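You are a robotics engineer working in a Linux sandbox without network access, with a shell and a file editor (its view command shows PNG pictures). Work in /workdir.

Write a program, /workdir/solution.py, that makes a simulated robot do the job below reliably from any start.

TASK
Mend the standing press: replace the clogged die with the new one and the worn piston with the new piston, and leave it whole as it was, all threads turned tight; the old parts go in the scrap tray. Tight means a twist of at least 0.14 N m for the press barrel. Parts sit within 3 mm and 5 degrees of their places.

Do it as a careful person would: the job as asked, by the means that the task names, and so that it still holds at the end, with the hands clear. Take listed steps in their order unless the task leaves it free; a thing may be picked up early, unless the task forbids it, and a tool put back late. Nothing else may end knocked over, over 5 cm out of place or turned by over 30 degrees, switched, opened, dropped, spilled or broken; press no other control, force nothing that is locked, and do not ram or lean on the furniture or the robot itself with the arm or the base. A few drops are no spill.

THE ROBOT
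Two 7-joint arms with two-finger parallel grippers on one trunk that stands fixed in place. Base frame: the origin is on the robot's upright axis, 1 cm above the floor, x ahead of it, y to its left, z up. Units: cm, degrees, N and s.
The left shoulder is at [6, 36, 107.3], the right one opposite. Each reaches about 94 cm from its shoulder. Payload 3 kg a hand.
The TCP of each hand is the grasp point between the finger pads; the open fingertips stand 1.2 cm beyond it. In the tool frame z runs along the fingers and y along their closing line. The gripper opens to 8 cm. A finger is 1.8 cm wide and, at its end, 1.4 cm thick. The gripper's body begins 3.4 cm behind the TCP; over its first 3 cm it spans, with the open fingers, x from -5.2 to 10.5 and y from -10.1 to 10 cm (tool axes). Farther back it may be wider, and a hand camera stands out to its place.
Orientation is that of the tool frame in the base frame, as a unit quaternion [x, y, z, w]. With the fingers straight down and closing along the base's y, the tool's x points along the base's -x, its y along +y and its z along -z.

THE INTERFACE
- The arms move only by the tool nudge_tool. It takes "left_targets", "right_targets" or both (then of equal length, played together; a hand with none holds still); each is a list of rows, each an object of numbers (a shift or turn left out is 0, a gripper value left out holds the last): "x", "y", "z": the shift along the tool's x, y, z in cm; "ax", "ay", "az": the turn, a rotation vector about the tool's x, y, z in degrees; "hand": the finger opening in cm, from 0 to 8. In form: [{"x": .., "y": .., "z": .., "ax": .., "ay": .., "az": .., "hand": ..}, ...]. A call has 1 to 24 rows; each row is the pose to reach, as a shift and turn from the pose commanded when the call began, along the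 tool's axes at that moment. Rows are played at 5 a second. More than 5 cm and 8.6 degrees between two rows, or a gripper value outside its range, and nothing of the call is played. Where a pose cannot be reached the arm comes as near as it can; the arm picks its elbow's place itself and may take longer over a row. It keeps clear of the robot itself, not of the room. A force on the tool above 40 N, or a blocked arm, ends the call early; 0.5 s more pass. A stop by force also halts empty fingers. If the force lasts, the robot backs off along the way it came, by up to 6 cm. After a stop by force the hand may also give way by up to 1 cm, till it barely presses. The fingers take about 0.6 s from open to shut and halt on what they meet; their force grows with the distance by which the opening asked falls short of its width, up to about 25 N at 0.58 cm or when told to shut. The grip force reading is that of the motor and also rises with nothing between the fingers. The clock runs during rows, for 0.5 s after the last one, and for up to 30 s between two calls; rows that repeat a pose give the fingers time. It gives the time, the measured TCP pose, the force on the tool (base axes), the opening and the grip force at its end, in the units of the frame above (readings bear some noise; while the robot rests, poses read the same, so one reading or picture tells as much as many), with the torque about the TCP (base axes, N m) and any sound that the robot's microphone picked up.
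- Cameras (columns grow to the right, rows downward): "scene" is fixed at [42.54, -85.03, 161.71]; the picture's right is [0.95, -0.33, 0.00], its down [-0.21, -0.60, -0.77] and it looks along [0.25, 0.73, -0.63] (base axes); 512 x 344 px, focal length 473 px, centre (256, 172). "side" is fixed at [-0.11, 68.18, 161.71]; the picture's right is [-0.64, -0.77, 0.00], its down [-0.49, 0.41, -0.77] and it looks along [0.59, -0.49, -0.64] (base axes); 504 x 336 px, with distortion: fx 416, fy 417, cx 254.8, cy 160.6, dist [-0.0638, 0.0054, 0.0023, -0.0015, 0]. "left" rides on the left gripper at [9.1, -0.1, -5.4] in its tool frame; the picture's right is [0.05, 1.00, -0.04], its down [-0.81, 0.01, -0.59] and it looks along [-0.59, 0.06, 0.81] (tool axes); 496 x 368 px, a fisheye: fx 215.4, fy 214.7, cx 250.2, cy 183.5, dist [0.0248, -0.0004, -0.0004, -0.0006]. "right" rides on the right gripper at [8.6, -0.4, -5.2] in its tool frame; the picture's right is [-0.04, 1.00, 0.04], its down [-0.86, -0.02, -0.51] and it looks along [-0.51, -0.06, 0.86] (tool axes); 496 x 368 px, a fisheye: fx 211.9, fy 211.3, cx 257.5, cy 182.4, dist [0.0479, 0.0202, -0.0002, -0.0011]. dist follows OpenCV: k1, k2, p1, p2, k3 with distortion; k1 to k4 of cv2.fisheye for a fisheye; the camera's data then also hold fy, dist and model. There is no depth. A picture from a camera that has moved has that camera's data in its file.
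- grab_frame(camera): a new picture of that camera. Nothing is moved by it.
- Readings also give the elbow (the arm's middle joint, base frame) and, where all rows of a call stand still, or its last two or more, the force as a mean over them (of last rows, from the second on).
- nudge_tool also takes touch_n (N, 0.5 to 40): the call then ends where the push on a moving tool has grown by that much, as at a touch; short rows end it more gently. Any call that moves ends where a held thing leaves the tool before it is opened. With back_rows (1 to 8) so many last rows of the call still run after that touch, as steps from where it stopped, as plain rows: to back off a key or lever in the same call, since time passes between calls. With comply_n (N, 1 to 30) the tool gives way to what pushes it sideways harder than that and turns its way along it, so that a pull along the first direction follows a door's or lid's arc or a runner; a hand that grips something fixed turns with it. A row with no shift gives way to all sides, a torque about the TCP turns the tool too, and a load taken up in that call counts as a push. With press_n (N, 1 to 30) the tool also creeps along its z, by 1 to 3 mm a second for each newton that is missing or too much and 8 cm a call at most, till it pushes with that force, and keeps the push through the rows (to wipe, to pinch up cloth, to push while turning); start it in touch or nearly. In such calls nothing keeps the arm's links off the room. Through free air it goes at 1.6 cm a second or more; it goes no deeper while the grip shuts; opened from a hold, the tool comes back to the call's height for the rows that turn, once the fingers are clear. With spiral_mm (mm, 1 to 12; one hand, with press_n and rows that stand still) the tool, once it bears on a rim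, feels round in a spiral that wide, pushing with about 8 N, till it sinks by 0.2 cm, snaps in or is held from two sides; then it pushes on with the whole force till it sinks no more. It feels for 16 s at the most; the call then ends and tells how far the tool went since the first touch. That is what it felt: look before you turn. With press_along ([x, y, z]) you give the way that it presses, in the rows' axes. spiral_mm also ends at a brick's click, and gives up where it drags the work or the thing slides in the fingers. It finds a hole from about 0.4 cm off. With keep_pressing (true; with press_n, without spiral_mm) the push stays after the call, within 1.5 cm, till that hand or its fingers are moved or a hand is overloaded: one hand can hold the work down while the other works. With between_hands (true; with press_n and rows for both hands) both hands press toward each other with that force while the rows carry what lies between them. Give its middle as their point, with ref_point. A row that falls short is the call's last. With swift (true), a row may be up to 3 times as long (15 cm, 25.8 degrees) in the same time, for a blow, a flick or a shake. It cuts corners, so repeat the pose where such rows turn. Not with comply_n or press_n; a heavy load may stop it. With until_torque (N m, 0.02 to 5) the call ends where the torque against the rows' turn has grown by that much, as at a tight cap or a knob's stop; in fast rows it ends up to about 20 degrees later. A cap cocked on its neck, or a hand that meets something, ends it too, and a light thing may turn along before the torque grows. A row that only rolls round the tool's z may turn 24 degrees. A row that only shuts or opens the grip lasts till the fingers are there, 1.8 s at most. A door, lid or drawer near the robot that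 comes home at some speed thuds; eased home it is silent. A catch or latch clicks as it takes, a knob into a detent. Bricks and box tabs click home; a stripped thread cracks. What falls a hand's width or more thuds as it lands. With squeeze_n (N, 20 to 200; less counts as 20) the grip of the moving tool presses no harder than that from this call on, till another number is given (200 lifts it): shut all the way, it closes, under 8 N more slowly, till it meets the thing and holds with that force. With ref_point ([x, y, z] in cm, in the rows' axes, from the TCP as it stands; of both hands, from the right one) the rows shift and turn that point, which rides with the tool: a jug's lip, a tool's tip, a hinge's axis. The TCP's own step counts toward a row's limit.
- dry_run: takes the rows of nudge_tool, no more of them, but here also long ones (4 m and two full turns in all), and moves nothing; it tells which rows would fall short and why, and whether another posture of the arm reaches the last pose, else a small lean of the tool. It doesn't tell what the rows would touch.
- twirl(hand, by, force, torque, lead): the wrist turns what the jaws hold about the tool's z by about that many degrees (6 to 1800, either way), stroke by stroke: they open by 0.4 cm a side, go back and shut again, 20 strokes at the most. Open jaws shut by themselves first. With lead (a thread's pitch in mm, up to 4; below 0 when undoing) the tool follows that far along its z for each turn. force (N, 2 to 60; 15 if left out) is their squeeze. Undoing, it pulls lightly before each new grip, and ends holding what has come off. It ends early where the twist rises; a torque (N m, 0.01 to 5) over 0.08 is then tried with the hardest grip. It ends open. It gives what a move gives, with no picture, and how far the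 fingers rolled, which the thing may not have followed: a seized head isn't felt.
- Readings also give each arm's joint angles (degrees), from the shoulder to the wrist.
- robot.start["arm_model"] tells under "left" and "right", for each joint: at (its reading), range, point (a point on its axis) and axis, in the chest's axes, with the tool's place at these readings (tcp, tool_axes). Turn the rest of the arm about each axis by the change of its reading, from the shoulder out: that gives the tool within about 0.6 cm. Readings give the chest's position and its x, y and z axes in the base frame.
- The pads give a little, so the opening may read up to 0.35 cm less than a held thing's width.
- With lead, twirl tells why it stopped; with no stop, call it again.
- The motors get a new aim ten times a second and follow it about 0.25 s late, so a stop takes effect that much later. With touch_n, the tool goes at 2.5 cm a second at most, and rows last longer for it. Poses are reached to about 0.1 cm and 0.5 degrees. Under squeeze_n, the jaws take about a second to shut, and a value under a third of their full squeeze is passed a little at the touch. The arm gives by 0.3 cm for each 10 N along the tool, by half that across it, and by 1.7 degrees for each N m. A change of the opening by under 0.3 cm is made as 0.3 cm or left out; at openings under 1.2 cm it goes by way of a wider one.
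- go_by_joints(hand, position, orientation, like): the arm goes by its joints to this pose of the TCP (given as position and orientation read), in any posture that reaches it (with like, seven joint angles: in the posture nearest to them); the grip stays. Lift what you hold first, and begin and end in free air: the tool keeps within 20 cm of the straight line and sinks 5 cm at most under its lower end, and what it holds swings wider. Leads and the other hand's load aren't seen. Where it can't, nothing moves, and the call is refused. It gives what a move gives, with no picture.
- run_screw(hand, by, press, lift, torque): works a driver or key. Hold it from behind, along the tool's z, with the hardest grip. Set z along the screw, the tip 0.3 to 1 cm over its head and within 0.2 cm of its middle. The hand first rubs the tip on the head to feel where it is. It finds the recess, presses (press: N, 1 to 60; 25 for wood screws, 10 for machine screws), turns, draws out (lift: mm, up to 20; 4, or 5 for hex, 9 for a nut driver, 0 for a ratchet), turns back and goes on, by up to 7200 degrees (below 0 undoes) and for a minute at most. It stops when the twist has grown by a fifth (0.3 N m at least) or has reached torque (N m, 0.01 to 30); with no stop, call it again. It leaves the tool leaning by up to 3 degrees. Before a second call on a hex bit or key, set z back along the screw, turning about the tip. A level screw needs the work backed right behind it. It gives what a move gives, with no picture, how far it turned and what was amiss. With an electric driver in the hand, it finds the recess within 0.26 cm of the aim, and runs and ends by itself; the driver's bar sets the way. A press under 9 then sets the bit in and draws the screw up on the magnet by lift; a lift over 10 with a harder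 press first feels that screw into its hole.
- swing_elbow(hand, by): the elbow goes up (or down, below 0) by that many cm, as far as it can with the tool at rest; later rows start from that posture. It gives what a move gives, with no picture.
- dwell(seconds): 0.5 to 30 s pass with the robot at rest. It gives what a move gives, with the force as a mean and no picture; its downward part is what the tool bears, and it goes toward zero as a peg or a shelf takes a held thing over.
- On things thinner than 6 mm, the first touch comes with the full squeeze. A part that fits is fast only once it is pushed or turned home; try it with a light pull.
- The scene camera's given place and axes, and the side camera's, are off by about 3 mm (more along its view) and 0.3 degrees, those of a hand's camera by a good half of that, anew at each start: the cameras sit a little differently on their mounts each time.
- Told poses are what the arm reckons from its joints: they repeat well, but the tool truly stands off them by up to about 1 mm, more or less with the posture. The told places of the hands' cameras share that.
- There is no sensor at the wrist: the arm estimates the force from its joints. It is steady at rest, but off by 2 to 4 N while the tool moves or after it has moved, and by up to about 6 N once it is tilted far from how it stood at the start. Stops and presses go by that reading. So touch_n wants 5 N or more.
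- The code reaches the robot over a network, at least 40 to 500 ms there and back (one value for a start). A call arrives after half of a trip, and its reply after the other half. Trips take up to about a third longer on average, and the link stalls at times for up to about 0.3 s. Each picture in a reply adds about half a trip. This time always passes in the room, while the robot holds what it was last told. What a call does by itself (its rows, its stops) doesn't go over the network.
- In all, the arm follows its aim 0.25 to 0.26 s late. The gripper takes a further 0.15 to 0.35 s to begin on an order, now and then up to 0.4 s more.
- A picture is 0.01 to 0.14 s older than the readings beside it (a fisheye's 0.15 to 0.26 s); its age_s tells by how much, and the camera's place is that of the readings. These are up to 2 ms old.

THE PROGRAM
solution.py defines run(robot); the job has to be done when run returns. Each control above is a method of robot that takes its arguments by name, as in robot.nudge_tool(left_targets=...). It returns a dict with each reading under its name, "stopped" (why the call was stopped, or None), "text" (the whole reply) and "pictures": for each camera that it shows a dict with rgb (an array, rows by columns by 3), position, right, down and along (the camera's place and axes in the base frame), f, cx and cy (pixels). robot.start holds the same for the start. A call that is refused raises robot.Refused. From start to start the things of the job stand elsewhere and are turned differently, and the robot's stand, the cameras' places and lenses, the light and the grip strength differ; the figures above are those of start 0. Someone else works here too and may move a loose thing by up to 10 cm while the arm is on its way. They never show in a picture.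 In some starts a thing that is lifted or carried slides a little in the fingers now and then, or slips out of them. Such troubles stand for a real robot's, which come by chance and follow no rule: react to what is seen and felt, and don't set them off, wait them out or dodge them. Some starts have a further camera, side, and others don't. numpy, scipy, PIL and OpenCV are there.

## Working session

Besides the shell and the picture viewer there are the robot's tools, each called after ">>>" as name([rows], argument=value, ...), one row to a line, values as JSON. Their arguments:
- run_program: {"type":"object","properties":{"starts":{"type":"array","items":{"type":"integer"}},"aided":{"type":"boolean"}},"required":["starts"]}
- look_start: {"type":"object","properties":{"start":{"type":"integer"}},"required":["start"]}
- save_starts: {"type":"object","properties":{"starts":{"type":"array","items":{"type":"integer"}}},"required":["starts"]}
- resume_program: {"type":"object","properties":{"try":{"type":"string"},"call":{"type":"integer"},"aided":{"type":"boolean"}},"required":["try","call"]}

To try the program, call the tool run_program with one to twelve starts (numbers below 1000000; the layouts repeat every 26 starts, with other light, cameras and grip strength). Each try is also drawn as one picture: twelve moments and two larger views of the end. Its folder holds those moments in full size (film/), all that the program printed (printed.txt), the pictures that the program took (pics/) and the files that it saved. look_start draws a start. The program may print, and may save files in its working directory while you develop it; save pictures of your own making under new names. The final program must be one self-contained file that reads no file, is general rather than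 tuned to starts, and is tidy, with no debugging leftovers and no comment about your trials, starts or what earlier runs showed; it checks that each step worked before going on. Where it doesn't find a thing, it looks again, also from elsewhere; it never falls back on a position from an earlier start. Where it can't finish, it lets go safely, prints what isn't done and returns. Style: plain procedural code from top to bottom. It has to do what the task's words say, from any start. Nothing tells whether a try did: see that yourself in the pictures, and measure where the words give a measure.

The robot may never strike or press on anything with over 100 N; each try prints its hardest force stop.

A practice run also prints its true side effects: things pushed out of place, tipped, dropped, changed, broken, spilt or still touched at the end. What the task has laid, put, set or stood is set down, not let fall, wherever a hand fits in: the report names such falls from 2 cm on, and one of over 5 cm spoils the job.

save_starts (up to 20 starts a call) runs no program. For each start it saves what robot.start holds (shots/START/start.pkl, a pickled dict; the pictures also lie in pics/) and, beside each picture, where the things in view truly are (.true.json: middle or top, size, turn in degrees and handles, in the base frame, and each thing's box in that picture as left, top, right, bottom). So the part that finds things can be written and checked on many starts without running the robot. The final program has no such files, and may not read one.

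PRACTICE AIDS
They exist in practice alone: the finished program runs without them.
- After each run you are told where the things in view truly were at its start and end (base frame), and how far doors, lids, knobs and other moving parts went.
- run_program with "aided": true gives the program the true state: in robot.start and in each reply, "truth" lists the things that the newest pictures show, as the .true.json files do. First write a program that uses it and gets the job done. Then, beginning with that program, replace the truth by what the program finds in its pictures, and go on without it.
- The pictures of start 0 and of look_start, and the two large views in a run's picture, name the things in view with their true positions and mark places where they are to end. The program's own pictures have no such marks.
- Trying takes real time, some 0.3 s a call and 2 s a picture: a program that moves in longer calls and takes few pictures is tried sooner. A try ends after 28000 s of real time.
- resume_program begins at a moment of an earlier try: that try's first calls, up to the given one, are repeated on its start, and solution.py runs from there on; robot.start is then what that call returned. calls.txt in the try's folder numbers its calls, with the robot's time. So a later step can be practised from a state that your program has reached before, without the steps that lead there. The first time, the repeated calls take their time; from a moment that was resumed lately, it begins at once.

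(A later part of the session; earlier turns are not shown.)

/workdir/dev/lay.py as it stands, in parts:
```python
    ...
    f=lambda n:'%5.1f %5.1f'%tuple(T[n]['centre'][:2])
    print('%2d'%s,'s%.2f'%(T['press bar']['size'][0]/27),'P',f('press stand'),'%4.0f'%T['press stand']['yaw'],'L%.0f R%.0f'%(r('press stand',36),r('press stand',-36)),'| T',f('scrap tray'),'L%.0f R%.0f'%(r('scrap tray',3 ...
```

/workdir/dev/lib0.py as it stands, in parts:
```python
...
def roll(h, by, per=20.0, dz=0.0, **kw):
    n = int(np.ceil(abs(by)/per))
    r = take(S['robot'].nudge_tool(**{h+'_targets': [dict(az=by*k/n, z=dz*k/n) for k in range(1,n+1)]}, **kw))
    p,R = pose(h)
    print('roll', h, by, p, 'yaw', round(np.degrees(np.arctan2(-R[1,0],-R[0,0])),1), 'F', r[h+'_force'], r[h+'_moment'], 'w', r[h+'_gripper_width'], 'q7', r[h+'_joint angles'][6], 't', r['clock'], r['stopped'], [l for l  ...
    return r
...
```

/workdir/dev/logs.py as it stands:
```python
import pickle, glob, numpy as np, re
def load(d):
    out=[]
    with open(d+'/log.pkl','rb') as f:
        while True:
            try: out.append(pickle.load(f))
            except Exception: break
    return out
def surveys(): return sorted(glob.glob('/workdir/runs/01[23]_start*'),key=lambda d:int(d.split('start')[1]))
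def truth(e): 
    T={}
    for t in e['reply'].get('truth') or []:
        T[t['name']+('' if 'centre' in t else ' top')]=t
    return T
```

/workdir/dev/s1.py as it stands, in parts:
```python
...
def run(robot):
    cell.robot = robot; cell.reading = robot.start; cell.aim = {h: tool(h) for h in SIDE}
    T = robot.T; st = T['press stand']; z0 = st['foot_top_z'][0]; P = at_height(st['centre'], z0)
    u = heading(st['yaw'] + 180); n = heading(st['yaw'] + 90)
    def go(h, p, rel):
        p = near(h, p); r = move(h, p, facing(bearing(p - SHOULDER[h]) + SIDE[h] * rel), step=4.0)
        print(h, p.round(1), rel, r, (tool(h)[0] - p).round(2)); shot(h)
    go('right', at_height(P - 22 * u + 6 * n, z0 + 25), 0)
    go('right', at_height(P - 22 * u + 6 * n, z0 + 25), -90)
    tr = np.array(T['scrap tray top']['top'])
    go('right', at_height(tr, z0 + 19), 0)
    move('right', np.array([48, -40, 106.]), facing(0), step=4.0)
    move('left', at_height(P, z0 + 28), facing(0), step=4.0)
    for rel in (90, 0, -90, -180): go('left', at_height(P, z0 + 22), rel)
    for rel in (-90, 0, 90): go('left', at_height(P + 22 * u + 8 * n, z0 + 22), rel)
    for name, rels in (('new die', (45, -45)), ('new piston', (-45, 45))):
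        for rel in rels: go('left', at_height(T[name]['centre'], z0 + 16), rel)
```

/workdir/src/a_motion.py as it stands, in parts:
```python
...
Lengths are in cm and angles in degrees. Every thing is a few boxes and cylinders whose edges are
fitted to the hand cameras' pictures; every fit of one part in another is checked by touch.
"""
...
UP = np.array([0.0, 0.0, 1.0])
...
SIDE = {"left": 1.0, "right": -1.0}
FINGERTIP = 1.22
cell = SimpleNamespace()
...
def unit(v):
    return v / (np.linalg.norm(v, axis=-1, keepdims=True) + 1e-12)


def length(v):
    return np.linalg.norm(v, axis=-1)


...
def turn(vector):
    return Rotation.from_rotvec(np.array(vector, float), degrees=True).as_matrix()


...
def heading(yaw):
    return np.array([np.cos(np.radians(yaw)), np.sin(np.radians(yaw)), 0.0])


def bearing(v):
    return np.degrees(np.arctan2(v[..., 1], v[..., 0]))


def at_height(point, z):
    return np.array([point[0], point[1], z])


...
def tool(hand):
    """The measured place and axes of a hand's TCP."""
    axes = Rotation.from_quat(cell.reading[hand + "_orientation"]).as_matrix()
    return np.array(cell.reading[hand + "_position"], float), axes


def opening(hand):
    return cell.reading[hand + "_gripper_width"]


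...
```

View /workdir/v/a.png

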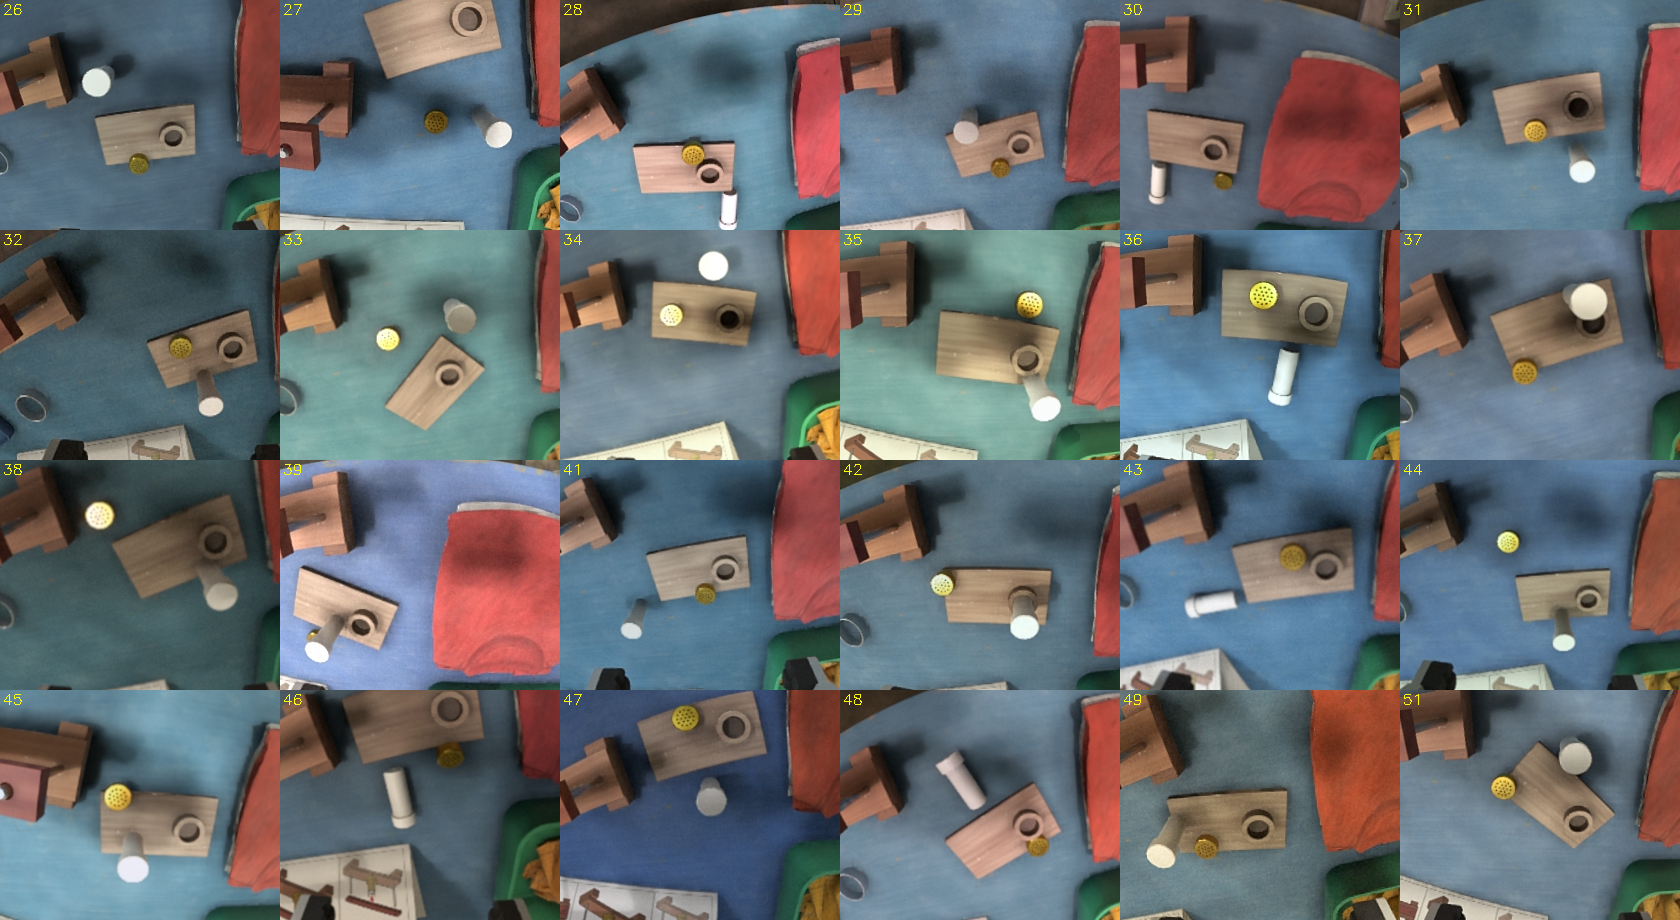

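View /workdir/v/b.png

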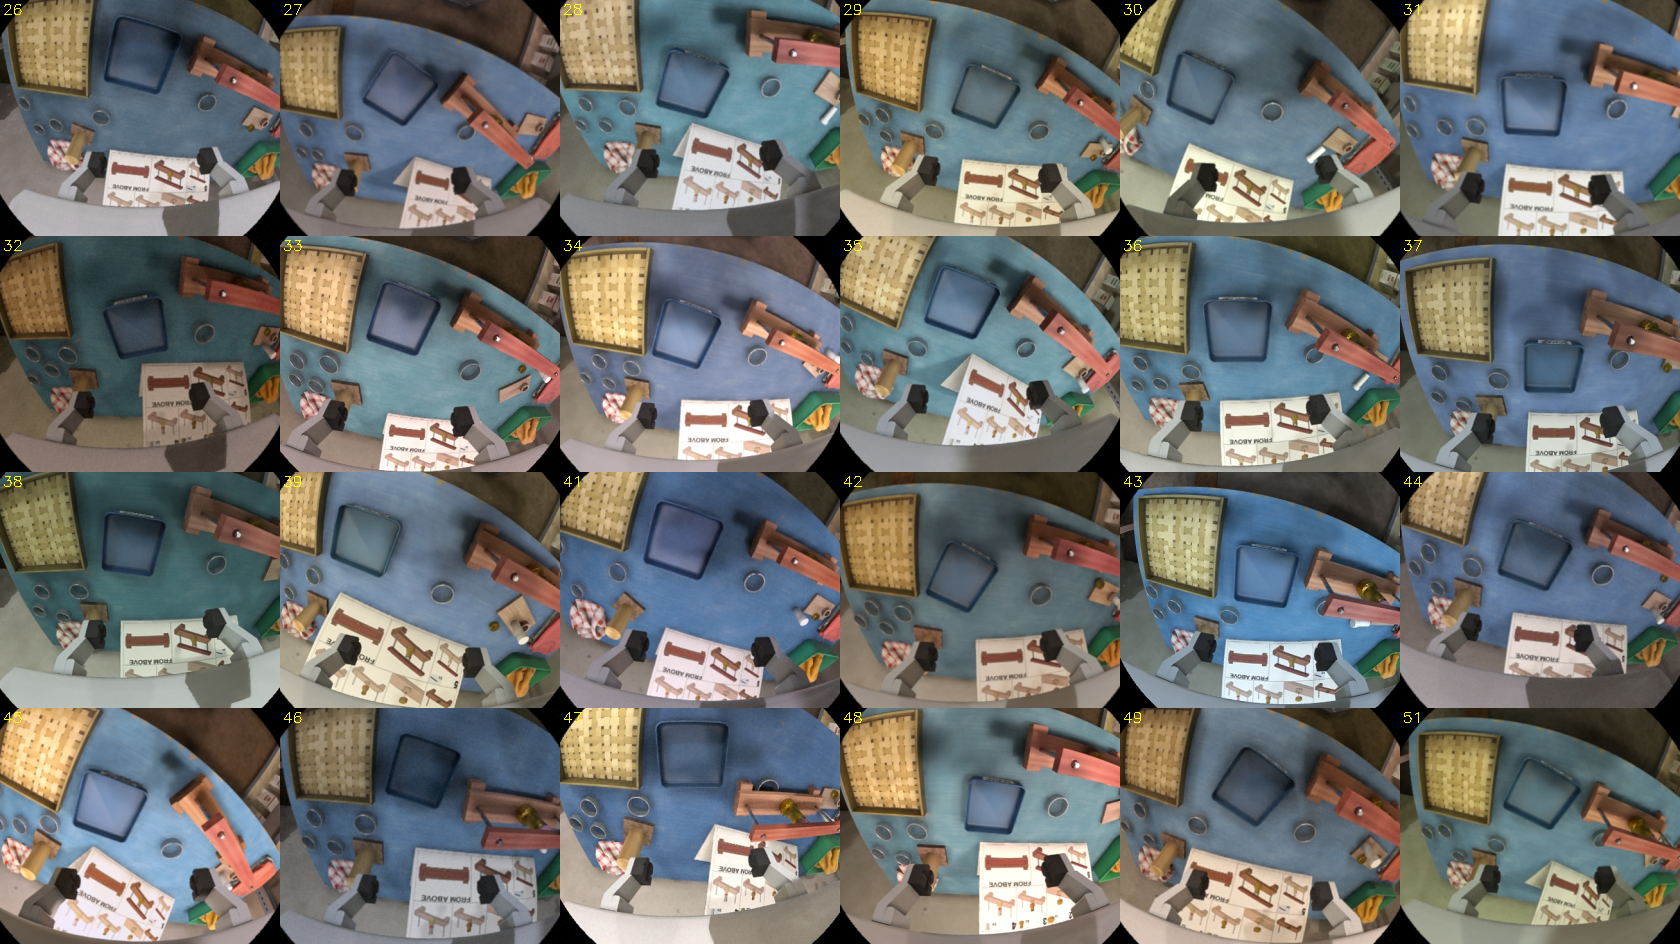

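```bash
cd /workdir && cat > src/b_vision.py <<'E'

# ---------------------------------------------------------------- shapes of the things

def box(x, y, z):
    spans = np.array([s if np.ndim(s) else (-s, s) for s in (x, y, z)], float)
    return "box", spans.mean(1), (spans[:, 1] - spans[:, 0]) / 2


def cylinder(radius, z, x=0.0, kind="cylinder"):
    return kind, np.array([x, 0.0, sum(z) / 2]), np.array([radius, radius, (z[1] - z[0]) / 2])


def hole(radius, z, x=0.0):
    return cylinder(radius, (z, z), x, "hole")


# Proportions of a press whose bar is 27 long; the true size is measured.
ROD_X, ROD_TOP, NECK_TOP = 11.5, 15.45, 5.45
SHAPES = {
    "stand": [box(13.5, 3.0, (3.0, 4.6)), box((-12.75, -10.25), 4.5, (0, 3.0)),
              box((10.25, 12.75), 4.5, (0, 3.0)), cylinder(1.87, (4.6, NECK_TOP)),
              cylinder(0.3, (4.6, ROD_TOP), -ROD_X), cylinder(0.3, (4.6, ROD_TOP), ROD_X)],
    "bar": [box(13.5, 1.5, 0.7), hole(0.43, 0.7, -ROD_X), hole(0.43, 0.7, ROD_X)],
    "barrel": [cylinder(2.22, (-3.4, -1.3)), cylinder(1.55, (-1.3, 3.4)), hole(1.3, 3.4)],
    "piston": [cylinder(1.2, (-3.5, 2.0)), cylinder(1.5, (2.0, 3.5))],
    "die": [cylinder(1.5, (-0.7, 0.7))],
    "block": [box(7.0, 4.0, (0, 1.2)), cylinder(2.1, (1.2, 2.8), 3.5), hole(1.4, 2.8, 3.5)],
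}


def thing(shape, point, axes=np.eye(3)):
    return dict(solids=SHAPES[shape], shape=shape, point=np.array(point, float), axes=axes, scale=cell.scale)


def to_base(item, points):
    return item["point"] + (np.asarray(points) * item["scale"]) @ item["axes"].T


def to_own(item, points):
    return (points - item["point"]) @ item["axes"] / item["scale"]


def hand_solids(width):
    """The fingers and the front of the gripper's body, in tool axes."""
    solids = [box(2.2, 10.1, (-10.0, -3.4))]
    for side in (-1, 1):
        for inner, outer, z in ((0.0, 1.45, (0.0, FINGERTIP)), (0.0, 2.6, (-1.3, 0.0)), (0.3, 4.0, (-3.4, -1.3))):
            solids.append(box(1.0, sorted((side * (width / 2 + inner), side * (width / 2 + outer))), z))
    return solids


def screened(item, eye, points, skin=0.03):
    """Which points have a solid of the item between them and the eye."""
    start = to_own(item, eye)
    rays = to_own(item, points) - start + 1e-9
    found = np.zeros(len(points), bool)
    for kind, middle, half in item["solids"]:
        if kind == "hole":
            continue
        origin, half = start - middle, half - skin
        planes = np.stack([(-half - origin) / rays, (half - origin) / rays])
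        enter, leave = planes.min(0), planes.max(0)
        if kind == "cylinder":
            square = (rays[:, :2] ** 2).sum(1)
            nearest = -(rays[:, :2] @ origin[:2]) / square
            chord = np.sqrt(np.maximum(nearest ** 2 - (origin[:2] @ origin[:2] - half[0] ** 2) / square, 0))
            enter[:, 0], leave[:, 0] = nearest - chord, nearest + chord
        found |= np.maximum(enter.max(1), 0) < np.minimum(leave.min(1), 1)
    return found


def outline(item, eye, spacing):
    """Points and directions along the item's edges as seen from the eye, in its own axes."""
    eye = to_own(item, eye)
    points, directions, segments = [], [], []
    for kind, middle, half in item["solids"]:
        if kind == "box":
            for k in range(3):
                for signs in ((0, 1, 1), (0, 1, -1), (0, -1, 1), (0, -1, -1)):
                    segments.append((middle + half * np.roll(signs, k), half * np.eye(3)[k]))
            continue
        angles = np.linspace(0, 2 * np.pi, max(10, int(12 * half[0] / spacing)), endpoint=False)
        ring = np.stack([np.cos(angles), np.sin(angles), 0 * angles], 1)
        for end in {-half[2], half[2]}:
            points.append(middle + half[0] * ring + end * UP)
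            directions.append(np.cross(UP, ring))
        spread = np.degrees(np.arccos(min(1.0, half[0] / length((eye - middle)[:2]))))
        if kind == "cylinder" and spread > 20:
            for side in (-1, 1):
                segments.append((middle + half[0] * heading(bearing(eye - middle) + side * spread), half * UP))
    for middle, half in segments:
        count = max(2, int(2 * length(half) / spacing))
        points.append(middle + np.outer((np.arange(count) + 0.5) / count * 2 - 1, half))
        directions.append(np.tile(unit(half), (count, 1)))
    return np.vstack(points), np.vstack(directions)


# ---------------------------------------------------------------- pictures

def camera(view, trim=None):
    """The place and axes of a view's camera, with the correction found for its bracket."""
    trim = cell.trim[view["hand"]] if trim is None else trim
    return view["eye"] + view["tool"][1] @ trim[:3], view["axes"] @ turn(trim[3:])


def project(view, points, trim=None):
    eye, axes = camera(view, trim)
    local = (points - eye) @ axes
    off_axis = length(local[..., :2]) + 1e-9
    angle = np.minimum(np.arctan2(off_axis, local[..., 2]), 1.5)
    bent = angle * np.polyval(np.r_[view["dist"][::-1], 1.0], angle ** 2)
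    return local[..., :2] * (bent / off_axis)[..., None] * view["focal"] + view["centre"]


def sample(image, pixels):
    flat = pixels.reshape(-1, 2).astype(np.float32)
    grid = np.resize(flat, (len(flat) // 1000 + 1, 1000, 2))
    values = cv2.remap(image, grid, None, cv2.INTER_LINEAR).reshape((-1,) + image.shape[2:])
    return values[:len(flat)].reshape(pixels.shape[:-1] + image.shape[2:])


def ramp(values, zero, one):
    return np.clip((values - zero) / (one - zero), 0, 1)


def covered(view, item):
    """The pixels that an item covers."""
    mask = np.zeros(view["rgb"].shape[:2], np.uint8)
    for solid in item["solids"]:
        corners = project(view, to_base(item, outline(dict(item, solids=[solid]), view["eye"], 0.25)[0]))
        cv2.fillConvexPoly(mask, cv2.convexHull(corners.round().astype(np.int32)), 1)
    return mask > 0


def make_view(hand, picture):
    """A hand camera's picture with its geometry, its colours balanced on the white gripper."""
    point, axes = tool(hand)
    view = dict(hand=hand, tool=(point, axes), eye=np.array(picture["position"], float),
                axes=np.stack([picture[k] for k in ("right", "down", "along")], 1), dist=np.array(picture["dist"]),
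                focal=np.array([picture["f"], picture["fy"]]), centre=np.array([picture["cx"], picture["cy"]]),
                rgb=picture["rgb"].astype(np.float32))
    rows, columns = np.indices(view["rgb"].shape[:2])
    lens = np.hypot(columns - picture["cx"], rows - picture["cy"]) < 0.47 * rows.shape[1]
    gripper = dict(point=point, axes=axes, scale=1.0)
    body = covered(view, dict(gripper, solids=[box(2.2, (y, y + 2), (-10, -3.4)) for y in range(-10, 10, 2)]))
    fingers = covered(view, dict(gripper, solids=hand_solids(opening(hand))[1:]))
    view["clear"] = ndimage.binary_erosion(lens & ~body & ~fingers, iterations=3).astype(np.float32)
    white = view["rgb"][ndimage.binary_erosion(lens & body, iterations=6) & (view["rgb"].max(2) < 245)]
    view["white"] = np.median(white / white.mean(1, keepdims=True).clip(1), 0) if len(white) > 100 else None
    return view
E
cat > dev/off.py <<'E'
import sys, glob; sys.path.insert(0,'/workdir/dev')
from logs import *
for _f in sorted(glob.glob('/workdir/src/*.py')): exec(compile(open(_f).read(), _f, 'exec'))
def reset(L):
    cell.reading=L[0]['reply']; cell.trim={h:np.zeros(6) for h in SIDE}; cell.white={h:np.ones(3,np.float32) for h in SIDE}
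    T={}
    for e in L[::-1]: T.update(truth(e))
    cell.scale=T['press bar']['size'][0]/27; cell.table=T['press stand']['foot_top_z'][0]
    return T
def views_of(L, sel=None):
    out=[]; k=0
    for e in L:
        r=e['reply']
        if 'clock' in r: cell.reading=r
        for h in SIDE:
            if h in r['pictures']:
                if sel is None or k in sel:
                    v=make_view(h,r['pictures'][h]); v['n']=e['n']; v['truth']=truth(e); v['stack']=e['stack']; out.append(v)
                k+=1
    return out
def true_press(T):
    st=T['press stand']; A=turn(UP*(st['yaw']+180)); p=at_height(st['centre'],st['foot_top_z'][0]); s=cell.scale
    return dict(stand=thing('stand',p,A),bar=thing('bar',p+UP*14.15*s,A),barrel=thing('barrel',p+UP*8.05*s,A),piston=thing('piston',p+UP*9.95*s,A))
def draw(v, items, k=2, spacing=0.4, col=(0,255,0), im=None):
    if im is None: im=cv2.resize(v['rgb'].clip(0,255).astype(np.uint8)[:,:,::-1],None,fx=k,fy=k,interpolation=cv2.INTER_CUBIC).copy()
    eye=camera(v)[0]
    for it in items:
        P=to_base(it,outline(it,eye,spacing)[0])
        for o in items: P=P[~screened(o,eye,P)]
        for u in project(v,P): cv2.circle(im,(int(round(((u[0]+.5)*k-.5)*16)),int(round(((u[1]+.5)*k-.5)*16))),10,col,-1,cv2.LINE_AA,4)
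    return im
def sheet(ims, cols, out='/workdir/v/a.png'):
    H=max(i.shape[0] for i in ims); W=max(i.shape[1] for i in ims); M=np.zeros((-(-len(ims)//cols)*H,cols*W,3),np.uint8)
    for k,i in enumerate(ims):
        if i.ndim==2: i=np.repeat((i.clip(0,1)*255).astype(np.uint8)[...,None],3,2)
        r,c=divmod(k,cols); M[r*H:r*H+i.shape[0],c*W:c*W+i.shape[1]]=i
    cv2.imwrite(out,M)
def label(im,t):
    im=np.ascontiguousarray(im); cv2.putText(im,str(t),(2,12),0,.45,(0,255,255),1); return im
def cut(v,im,p,k,r):
    u=(project(v,np.array(p,float))*k).astype(int); im=cv2.copyMakeBorder(im,r,r,r,r,0); u=np.clip(u,0,[im.shape[1]-2*r,im.shape[0]-2*r]); return im[u[1]:u[1]+2*r,u[0]:u[0]+2*r]
np.set_printoptions(precision=2,suppress=True,linewidth=200)
E
python - <<'E'
exec(open('dev/off.py').read())
L=load('runs/012_start27'); T=reset(L); V=views_of(L,[2,5,6,9]); P=list(true_press(T).values())
ims=[]
for v in V:
    im=draw(v,P,1.6,0.6); m=cv2.resize(v['clear'],im.shape[1::-1]); im[(m>.2)&(m<.8)]=(0,0,255); ims.append(im); print(v['white'])
sheet(ims,2)
E
```

```text
[1.07 0.98 0.96]
[1. 1. 1.]
[1.01 1.   0.98]
[1.07 1.02 0.91]
```

View /workdir/v/a.png

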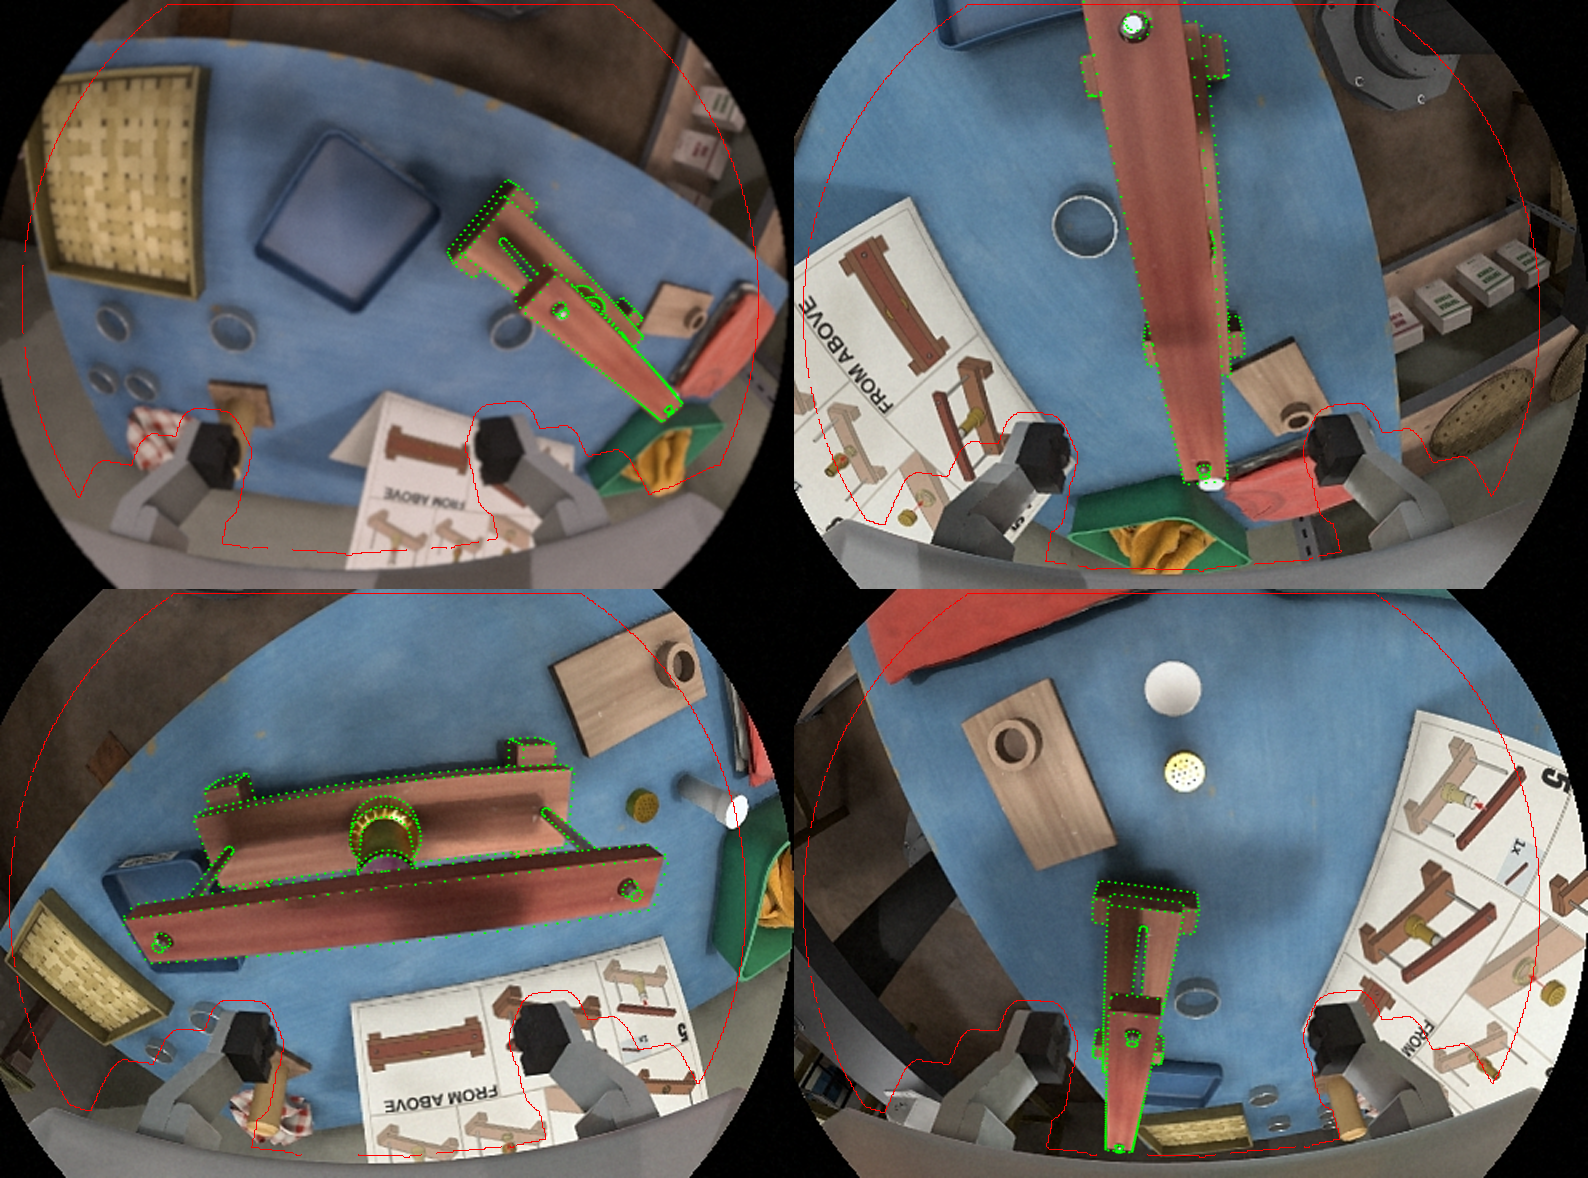

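```bash
cd /workdir && cat > src/c_fit.py <<'E'


# ---------------------------------------------------------------- fitting shapes to edges

OPPONENT = np.array([[0.4, 0.9, 0.45], [0.4, -0.9, 0.45], [0.2, 0.0, -0.9]], np.float32)


def seen_edges(view, items, others, spacing):
    """The items' edge points that a view shows: owner, own place, pixel and normal in the picture."""
    eye = camera(view)[0]
    outlines = [outline(item, eye, spacing) for item in items]
    owner = np.concatenate([np.full(len(points), k) for k, (points, _) in enumerate(outlines)])
    points = np.vstack([to_base(item, points) for item, (points, _) in zip(items, outlines)])
    ahead = np.vstack([to_base(item, points + 0.01 * ways) for item, (points, ways) in zip(items, outlines)])
    pixels = project(view, points)
    normals = unit(project(view, ahead) - pixels)[:, ::-1] * [1, -1]
    keep = sample(view["clear"], pixels) > 0.9
    for item in [*items, *others]:
        keep[keep] = ~screened(item, eye, points[keep])
    return owner[keep], np.vstack([points for points, _ in outlines])[keep], pixels[keep], normals[keep]


def nearest_edges(view, pixels, normals, reach):
    """How far along each normal the picture's best edge lies, and how distinct it is (0 to 1)."""
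    steps = np.arange(-reach - 2, reach + 2.1, 0.5)
    grid = pixels[:, None] + steps[:, None] * normals[:, None]
    along = (normals[:, ::-1] * [1, -1])[:, None]
    colours = sum(sample(view["rgb"], grid + k * along) for k in (-1, 0, 1)) @ OPPONENT / 3
    slope = length(ndimage.gaussian_filter1d(colours, 1.5, axis=1, order=1, mode="nearest"))
    slope *= 2 / (colours[..., 0].mean(1, keepdims=True) + 40)
    peaks = (slope >= np.roll(slope, 1, 1)) & (slope >= np.roll(slope, -1, 1)) & (np.abs(steps) <= reach)
    best = (np.sqrt(slope) * peaks * np.exp(-0.7 * (steps / reach) ** 2)).argmax(1)
    before, top, after = (slope[np.arange(len(best)), best + k] for k in (-1, 0, 1))
    offsets = steps[best] + np.clip(0.25 * (after - before) / (2 * top - before - after + 1e-9), -0.25, 0.25)
    return offsets, ramp(top, 0.02, 0.09) * peaks.any(1)


def crowded(pixels, normals):
    """Which edge points run so close beside another edge that blur merges the two."""
    gaps = pixels[None] - pixels[:, None]
    across = np.abs((gaps * normals[:, None]).sum(2))
    return ((across > 0.6) & (across < 3.5) & (length(gaps) < 5) & (np.abs(normals @ normals.T) > 0.97)).any(1)


def fit(build, spread, views, others=(), reaches=(5, 3, 2, 2), spacing=0.3, trim_spread=None):
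    """Adjust the numbers of build(numbers), a list of items, till their edges lie on the pictures'.

    spread says how far each number may be expected to lie from zero. With trim_spread the place of
    the camera on its bracket is corrected too. Gives the items and the share of edges that match.
    """
    count, hand = len(spread), views[0]["hand"]
    spread = np.r_[spread, [] if trim_spread is None else trim_spread]
    numbers, share = np.zeros(len(spread)), 0.0

    def misses(trial):
        items, rows = build(trial[:count]), []
        trim = None if trim_spread is None else cell.trim[hand] + trial[count:]
        for view, owner, own, targets, normals, _ in matches:
            points = np.vstack([to_base(item, own[owner == k]) for k, item in enumerate(items)])
            rows.append(((project(view, points, trim) - targets) * normals).sum(1))
        return np.concatenate(rows)

    for reach in reaches:
        matches = []
        for view in views:
            owner, own, pixels, normals = seen_edges(view, build(numbers[:count]), others, spacing)
            if len(owner) > 3:
                offsets, weights = nearest_edges(view, pixels, normals, reach)
                weights = np.stack([weights, np.where(crowded(pixels, normals), 0.15, 1.0)], 1)
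                matches.append((view, owner, own, pixels + offsets[:, None] * normals, normals, weights))
        if not matches:
            return build(numbers[:count]), 0.0
        distinct, alone = np.vstack([match[-1] for match in matches]).T
        errors = misses(numbers)
        slopes = np.stack([(misses(numbers + 1e-3 * step) - errors) / 1e-3 for step in np.diag(spread)], 1)
        change = np.zeros(len(spread))
        for _ in range(4):
            weights = distinct * alone / (1 + ((errors + slopes @ change) / (0.25 * reach)) ** 2) ** 2
            change = -np.linalg.solve(slopes.T @ (slopes * weights[:, None]) + np.eye(len(spread)),
                                      slopes.T @ (weights * errors) + numbers / spread)
        numbers += change * spread
        share = np.average(np.sqrt(distinct) * np.exp(-(errors + slopes @ change) ** 2 / 2), weights=alone)
    if trim_spread is not None:
        cell.trim[hand] = cell.trim[hand] + numbers[count:]
    return build(numbers[:count]), share


def shifted(items, shift, rotation=(0.0, 0.0, 0.0), growth=0.0):
    """The items moved, turned and scaled as one body about the first one's origin."""
    pivot, axes = items[0]["point"], turn(rotation)
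    return [dict(item, point=pivot + shift + axes @ (item["point"] - pivot) * (1 + growth),
                 axes=axes @ item["axes"], scale=item["scale"] * (1 + growth)) for item in items]
E
python - <<'E'
s=open('src/b_vision.py').read()
s=s.replace("((0.0, 1.45, (0.0, FINGERTIP)), (0.0, 2.6, (-1.3, 0.0)), (0.3, 4.0, (-3.4, -1.3)))","((0.0, 1.45, (0.0, FINGERTIP)), (0.0, 2.3, (-1.5, 0.0)), (0.3, 3.2, (-3.4, -1.5)))")
open('src/b_vision.py','w').write(s)
E
cat > dev/shape.py <<'E'
exec(open('/workdir/dev/off.py').read())
def shapefit(make, p0, sp, V, others=(), its=(2,2,1.5), spacing=0.25):
    """make(p) -> items with changed solids"""
    p=np.array(p0,float); sp=np.array(sp,float)
    for reach in its:
        flat=lambda q:[dict(it,solids=[s]) for it in make(q) for s in it['solids']]
        F=flat(p); M=[]
        for v in V:
            owner,own,px,nr=seen_edges(v,F,others,spacing)
            if len(owner)<4: continue
            off,w=nearest_edges(v,px,nr,reach); w=w*np.where(crowded(px,nr),.05,1)
            q=np.array([(o-F[k]['solids'][0][1])/(F[k]['solids'][0][2]+1e-9) for k,o in zip(owner,own)])
            M.append((v,owner,q,px+off[:,None]*nr,nr,w))
        def res(p):
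            F=flat(p); return np.concatenate([((project(v,np.vstack([to_base(it,it['solids'][0][1]+it['solids'][0][2]*q[owner==k]) for k,it in enumerate(F)]))-t)*nr).sum(1) for v,owner,q,t,nr,w in M])
        e=res(p); J=np.stack([(res(p+1e-3*s)-e)/1e-3 for s in np.diag(sp)],1); w0=np.concatenate([m[-1] for m in M]); c=np.zeros(len(p))
        for _ in range(4):
            w=w0/(1+((e+J@c)/(.35*reach))**2)**2; c=-np.linalg.solve(J.T@(J*w[:,None])+np.eye(len(p)),J.T@(w*e)+(p-p0)/sp)
        p=p+c*sp
    return p
E
python - <<'E'
exec(open('dev/shape.py').read())
import time
R=[]
names='bx by bz0 bz1 f0 f1 fy fz rodr rodx rodtop barx bary barz0 barz1 holer colr col0 col1 tuber tube1 headr'.split()
p0=[13.5,3,3,4.6,10.25,12.75,4.5,3,.3,11.5,15.45,13.5,1.5,-.7,.7,.43,2.22,-3.4,-1.3,1.55,3.4,1.5]
for d in surveys():
    L=load(d); T=reset(L); V=views_of(L,range(5,12)); P=list(true_press(T).values()); t=time.time()
    Q,sh=fit(lambda n:shifted(P,n[:3],UP*n[3]),[1,1,1,3],V,trim_spread=[.2,.2,.001,.2,.2,.2],spacing=.5)
    print(d[-2:],Q[0]['point']-P[0]['point'],'%.2f'%sh,cell.trim['left'],'%.2f'%(time.time()-t))
    def make(p):
        bx,by,bz0,bz1,f0,f1,fy,fz,rodr,rodx,rodtop,barx,bary,barz0,barz1,holer,colr,col0,col1,tuber,tube1,headr=p
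        return [dict(Q[0],solids=[box(bx,by,(bz0,bz1)),box((-f1,-f0),fy,(0,fz)),box((f0,f1),fy,(0,fz)),cylinder(rodr,(bz1,rodtop),-rodx),cylinder(rodr,(bz1,rodtop),rodx)]),
          dict(Q[1],solids=[box(barx,bary,(barz0,barz1)),hole(holer,barz1,-rodx),hole(holer,barz1,rodx)]),
          dict(Q[2],solids=[cylinder(colr,(col0,col1)),cylinder(tuber,(col1,tube1))]),dict(Q[3],solids=[cylinder(1.2,(-3.5,2)),cylinder(headr,(2,3.5))])]
    R.append(shapefit(make,p0,[.3]*len(p0),V))
R=np.array(R)
for n,a,b,c in zip(names,p0,np.median(R,0),R.std(0)): print(n,a,'%.3f %.3f'%(b,c),end=' | ')
E
```

```text
26 [ 0.02  0.05 -0.17] 0.79 [ 0.05 -0.16  0.    0.06  0.1  -0.03] 0.63
27 [ 0.02 -0.05 -0.3 ] 0.82 [ 0.08  0.03 -0.    0.03  0.02  0.09] 0.85
28 [ 0.08  0.01 -0.04] 0.83 [ 0.05  0.01 -0.   -0.15 -0.06  0.13] 0.61
29 [-0.01 -0.03 -0.12] 0.71 [ 0.13 -0.05  0.    0.16  0.09  0.11] 0.62
30 [-0.07  0.02 -0.26] 0.35 [ 0.14 -0.16 -0.    0.03 -0.26  0.04] 0.59
31 [ 0.02  0.02 -0.26] 0.83 [ 0.05 -0.06 -0.    0.06  0.15  0.11] 0.68
32 [ 0.06 -0.03 -0.09] 0.64 [-0.04 -0.2  -0.    0.    0.03 -0.07] 0.58
33 [ 0.06  0.04 -0.21] 0.80 [-0.04 -0.07 -0.    0.1   0.14 -0.03] 0.60
34 [-0.04  0.15 -0.38] 0.82 [ 0.02  0.09 -0.   -0.18  0.06 -0.12] 0.66
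35 [-0.08 -0.01  0.01] 0.79 [ 0.05 -0.12  0.   -0.01  0.08  0.06] 0.52
36 [-0.04 -0.06  0.1 ] 0.76 [-0.03 -0.15  0.   -0.08 -0.01  0.1 ] 0.53
37 [ 0.04  0.08 -0.09] 0.77 [ 0.1   0.03 -0.   -0.08  0.05  0.02] 0.63
38 [-0.07 -0.04 -0.08] 0.67 [-0.11 -0.01 -0.   -0.16 -0.06 -0.08] 0.59
39 [ 0.09 -0.05 -0.39] 0.65 [ 0.07  0.11 -0.    0.01  0.12  0.04] 0.58
41 [-0.01 -0.03 -0.36] 0.66 [ 0.23 -0.1  -0.   -0.1   0.11 -0.09] 0.63
42 [-0.03 -0.19 -0.03] 0.80 [-0.03 -0.09 -0.   -0.09  0.24 -0.03] 0.59
43 [-0.01 -0.09 -0.15] 0.60 [-0.1  -0.14 -0.   -0.07  0.03 -0.12] 0.52
44 [ 0.    0.09 -0.25] 0.67 [ 0.11  0.11 -0.   -0.07  0.16 -0.05] 0.55
45 [ 0.01 -0.   -0.43] 0.75 [ 0.13 -0.07 -0.   -0.11  0.09 -0.19] 0.46
46 [-0.03  0.05 -0.37] 0.74 [-0.03 -0.06 -0.   -0.12  0.09 -0.12] 0.49
47 [ 0.02  0.05 -0.05] 0.79 [ 0.1  -0.04  0.   -0.08 -0.07 -0.04] 0.54
48 [-0.02 -0.04 -0.18] 0.67 [ 0.13 -0.09  0.    0.17  0.14  0.23] 0.54
49 [0.04 0.06 0.01] 0.42 [ 0.04 -0.23  0.   -0.15 -0.06 -0.28] 0.48
51 [ 0.01 -0.01 -0.24] 0.76 [0.07 0.02 0.   0.1  0.08 0.23] 0.53
bx 13.5 13.501 0.014 | by 3 3.000 0.015 | bz0 3 3.042 0.036 | bz1 4.6 4.630 0.017 | f0 10.25 10.069 0.016 | f1 12.75 12.925 0.023 | fy 4.5 4.473 0.011 | fz 3 2.969 0.022 | rodr 0.3 0.378 0.012 | rodx 11.5 11.525 0.014 | rodtop 15.45 15.349 0.043 | barx 13.5 13.494 0.013 | bary 1.5 1.496 0.004 | barz0 -0.7 -0.642 0.017 | barz1 0.7 0.695 0.008 | holer 0.43 0.482 0.010 | colr 2.22 2.213 0.016 | col0 -3.4 -3.382 0.060 | col1 -1.3 -1.202 0.082 | tuber 1.55 1.519 0.018 | tube1 3.4 3.408 0.032 | headr 1.5 1.505 0.027 | 
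```

```bash
cd /workdir && python - <<'E'
s=open('src/b_vision.py').read()
s=s.replace("(-12.75, -10.25)","(-13, -10)").replace("(10.25, 12.75)","(10, 13)").replace("cylinder(0.3,","cylinder(0.39,").replace("hole(0.43","hole(0.49").replace("-1.3)), cylinder(1.55, (-1.3","-1.2)), cylinder(1.53, (-1.2").replace("11.5, 15.45","11.5, 15.4")
open('src/b_vision.py','w').write(s)
E
python - <<'E'
exec(open('dev/shape.py').read())
ims=[]
for d in surveys():
    L=load(d); T=reset(L); V=views_of(L,range(5,12)); P=list(true_press(T).values())
    Q,sh=fit(lambda n:shifted(P,n[:3],UP*n[3],n[4]),[1,1,1,3,.05],V,trim_spread=[.2,.2,.001,.2,.2,.2],spacing=.5)
    per=[]
    for v in V:
        Q2,s2=fit(lambda n:shifted(Q,[n[0],n[1],0]),[1,1],[v],reaches=(2,2),spacing=.5); per.append(length(Q2[0]['point']-Q[0]['point']))
    print(d[-2:],Q[0]['point']-P[0]['point'],'%.4f %.2f'%(Q[0]['scale']/cell.scale,sh),cell.trim['left'],np.array(per))
    if d[-2:] in('30','49'): ims+=[draw(V[1],Q,2,.6)[100:500,100:900],draw(V[4],Q,2,.6)[100:500,100:900]]
sheet(ims,2)
E
```

```text
26 [ 0.02  0.05 -0.15] 0.9984 0.81 [ 0.06 -0.16  0.    0.05  0.11 -0.07] [0.02 0.03 0.03 0.02 0.04 0.03 0.02]
27 [ 0.02 -0.05 -0.29] 0.9999 0.87 [ 0.07  0.03 -0.    0.03  0.02  0.08] [0.02 0.02 0.02 0.01 0.03 0.   0.02]
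28 [0.08 0.02 0.01] 0.9977 0.86 [ 0.03  0.01 -0.   -0.15 -0.06  0.14] [0.01 0.01 0.01 0.05 0.02 0.01 0.02]
29 [-0.01 -0.03 -0.09] 0.9984 0.74 [ 0.12 -0.04  0.    0.18  0.07  0.09] [0.   0.01 0.   0.   0.01 0.05 0.03]
30 [-0.07  0.01 -0.25] 0.9990 0.36 [ 0.15 -0.16 -0.    0.02 -0.23  0.05] [0.09 0.07 0.1  0.06 0.09 0.05 0.07]
31 [ 0.02  0.03 -0.21] 0.9972 0.84 [ 0.04 -0.05 -0.    0.09  0.11  0.11] [0.01 0.01 0.01 0.02 0.03 0.03 0.03]
32 [ 0.06 -0.03 -0.02] 0.9974 0.68 [-0.05 -0.19 -0.   -0.02  0.   -0.06] [0.03 0.03 0.02 0.01 0.01 0.01 0.04]
33 [ 0.06  0.04 -0.21] 0.9997 0.83 [-0.04 -0.07 -0.    0.11  0.17 -0.02] [0.01 0.01 0.01 0.   0.04 0.02 0.01]
34 [-0.04  0.14 -0.37] 0.9988 0.83 [ 0.02  0.09 -0.   -0.15  0.05 -0.17] [0.01 0.01 0.   0.01 0.03 0.02 0.04]
35 [-0.07 -0.01  0.02] 0.9996 0.84 [ 0.05 -0.12  0.   -0.01  0.09  0.07] [0.01 0.02 0.03 0.01 0.04 0.01 0.01]
36 [-0.04 -0.04  0.12] 0.9993 0.79 [-0.04 -0.15 -0.   -0.07  0.    0.13] [0.01 0.01 0.02 0.02 0.03 0.03 0.01]
37 [ 0.05  0.06 -0.11] 1.0006 0.82 [ 0.11  0.02 -0.   -0.08  0.08  0.02] [0.01 0.06 0.01 0.02 0.01 0.02 0.01]
38 [-0.07 -0.05 -0.05] 0.9991 0.68 [-0.12 -0.01 -0.   -0.16 -0.07 -0.08] [0.02 0.03 0.01 0.04 0.01 0.01 0.01]
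39 [ 0.09 -0.05 -0.4 ] 1.0008 0.70 [ 0.07  0.11 -0.    0.02  0.13  0.05] [0.03 0.03 0.04 0.01 0.03 0.02 0.02]
41 [-0.01 -0.02 -0.3 ] 0.9972 0.69 [ 0.23 -0.11 -0.   -0.11  0.1  -0.09] [0.01 0.01 0.02 0.03 0.02 0.01 0.1 ]
42 [-0.03 -0.17  0.05] 0.9963 0.83 [-0.05 -0.09 -0.   -0.09  0.25  0.01] [0.03 0.04 0.01 0.03 0.02 0.02 0.01]
43 [-0.01 -0.07 -0.1 ] 0.9971 0.62 [-0.12 -0.14 -0.   -0.03  0.02 -0.12] [0.04 0.02 0.04 0.04 0.02 0.03 0.05]
44 [ 0.    0.09 -0.17] 0.9970 0.71 [ 0.1   0.12  0.   -0.1   0.14 -0.03] [0.02 0.   0.01 0.   0.04 0.03 0.03]
45 [ 0.02  0.01 -0.38] 0.9977 0.80 [ 0.12 -0.07 -0.   -0.08  0.08 -0.19] [0.01 0.01 0.   0.02 0.01 0.03 0.03]
46 [-0.03  0.05 -0.36] 1.0002 0.79 [-0.04 -0.06 -0.   -0.12  0.11 -0.07] [0.   0.05 0.01 0.04 0.02 0.01 0.03]
47 [0.02 0.06 0.03] 0.9971 0.83 [ 0.07 -0.02 -0.   -0.08 -0.12  0.  ] [0.   0.02 0.01 0.   0.02 0.01 0.01]
48 [-0.02 -0.05 -0.17] 0.9996 0.70 [ 0.13 -0.1   0.    0.16  0.15  0.24] [0.   0.04 0.01 0.01 0.02 0.04 0.04]
49 [ 0.06 -0.02 -0.06] 1.0024 0.45 [ 0.05 -0.25  0.   -0.11 -0.03 -0.36] [0.04 0.05 0.05 0.08 0.   0.04 0.09]
51 [ 0.01 -0.   -0.2 ] 0.9985 0.81 [0.06 0.02 0.   0.08 0.07 0.25] [0.03 0.01 0.02 0.01 0.01 0.04 0.03]
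```

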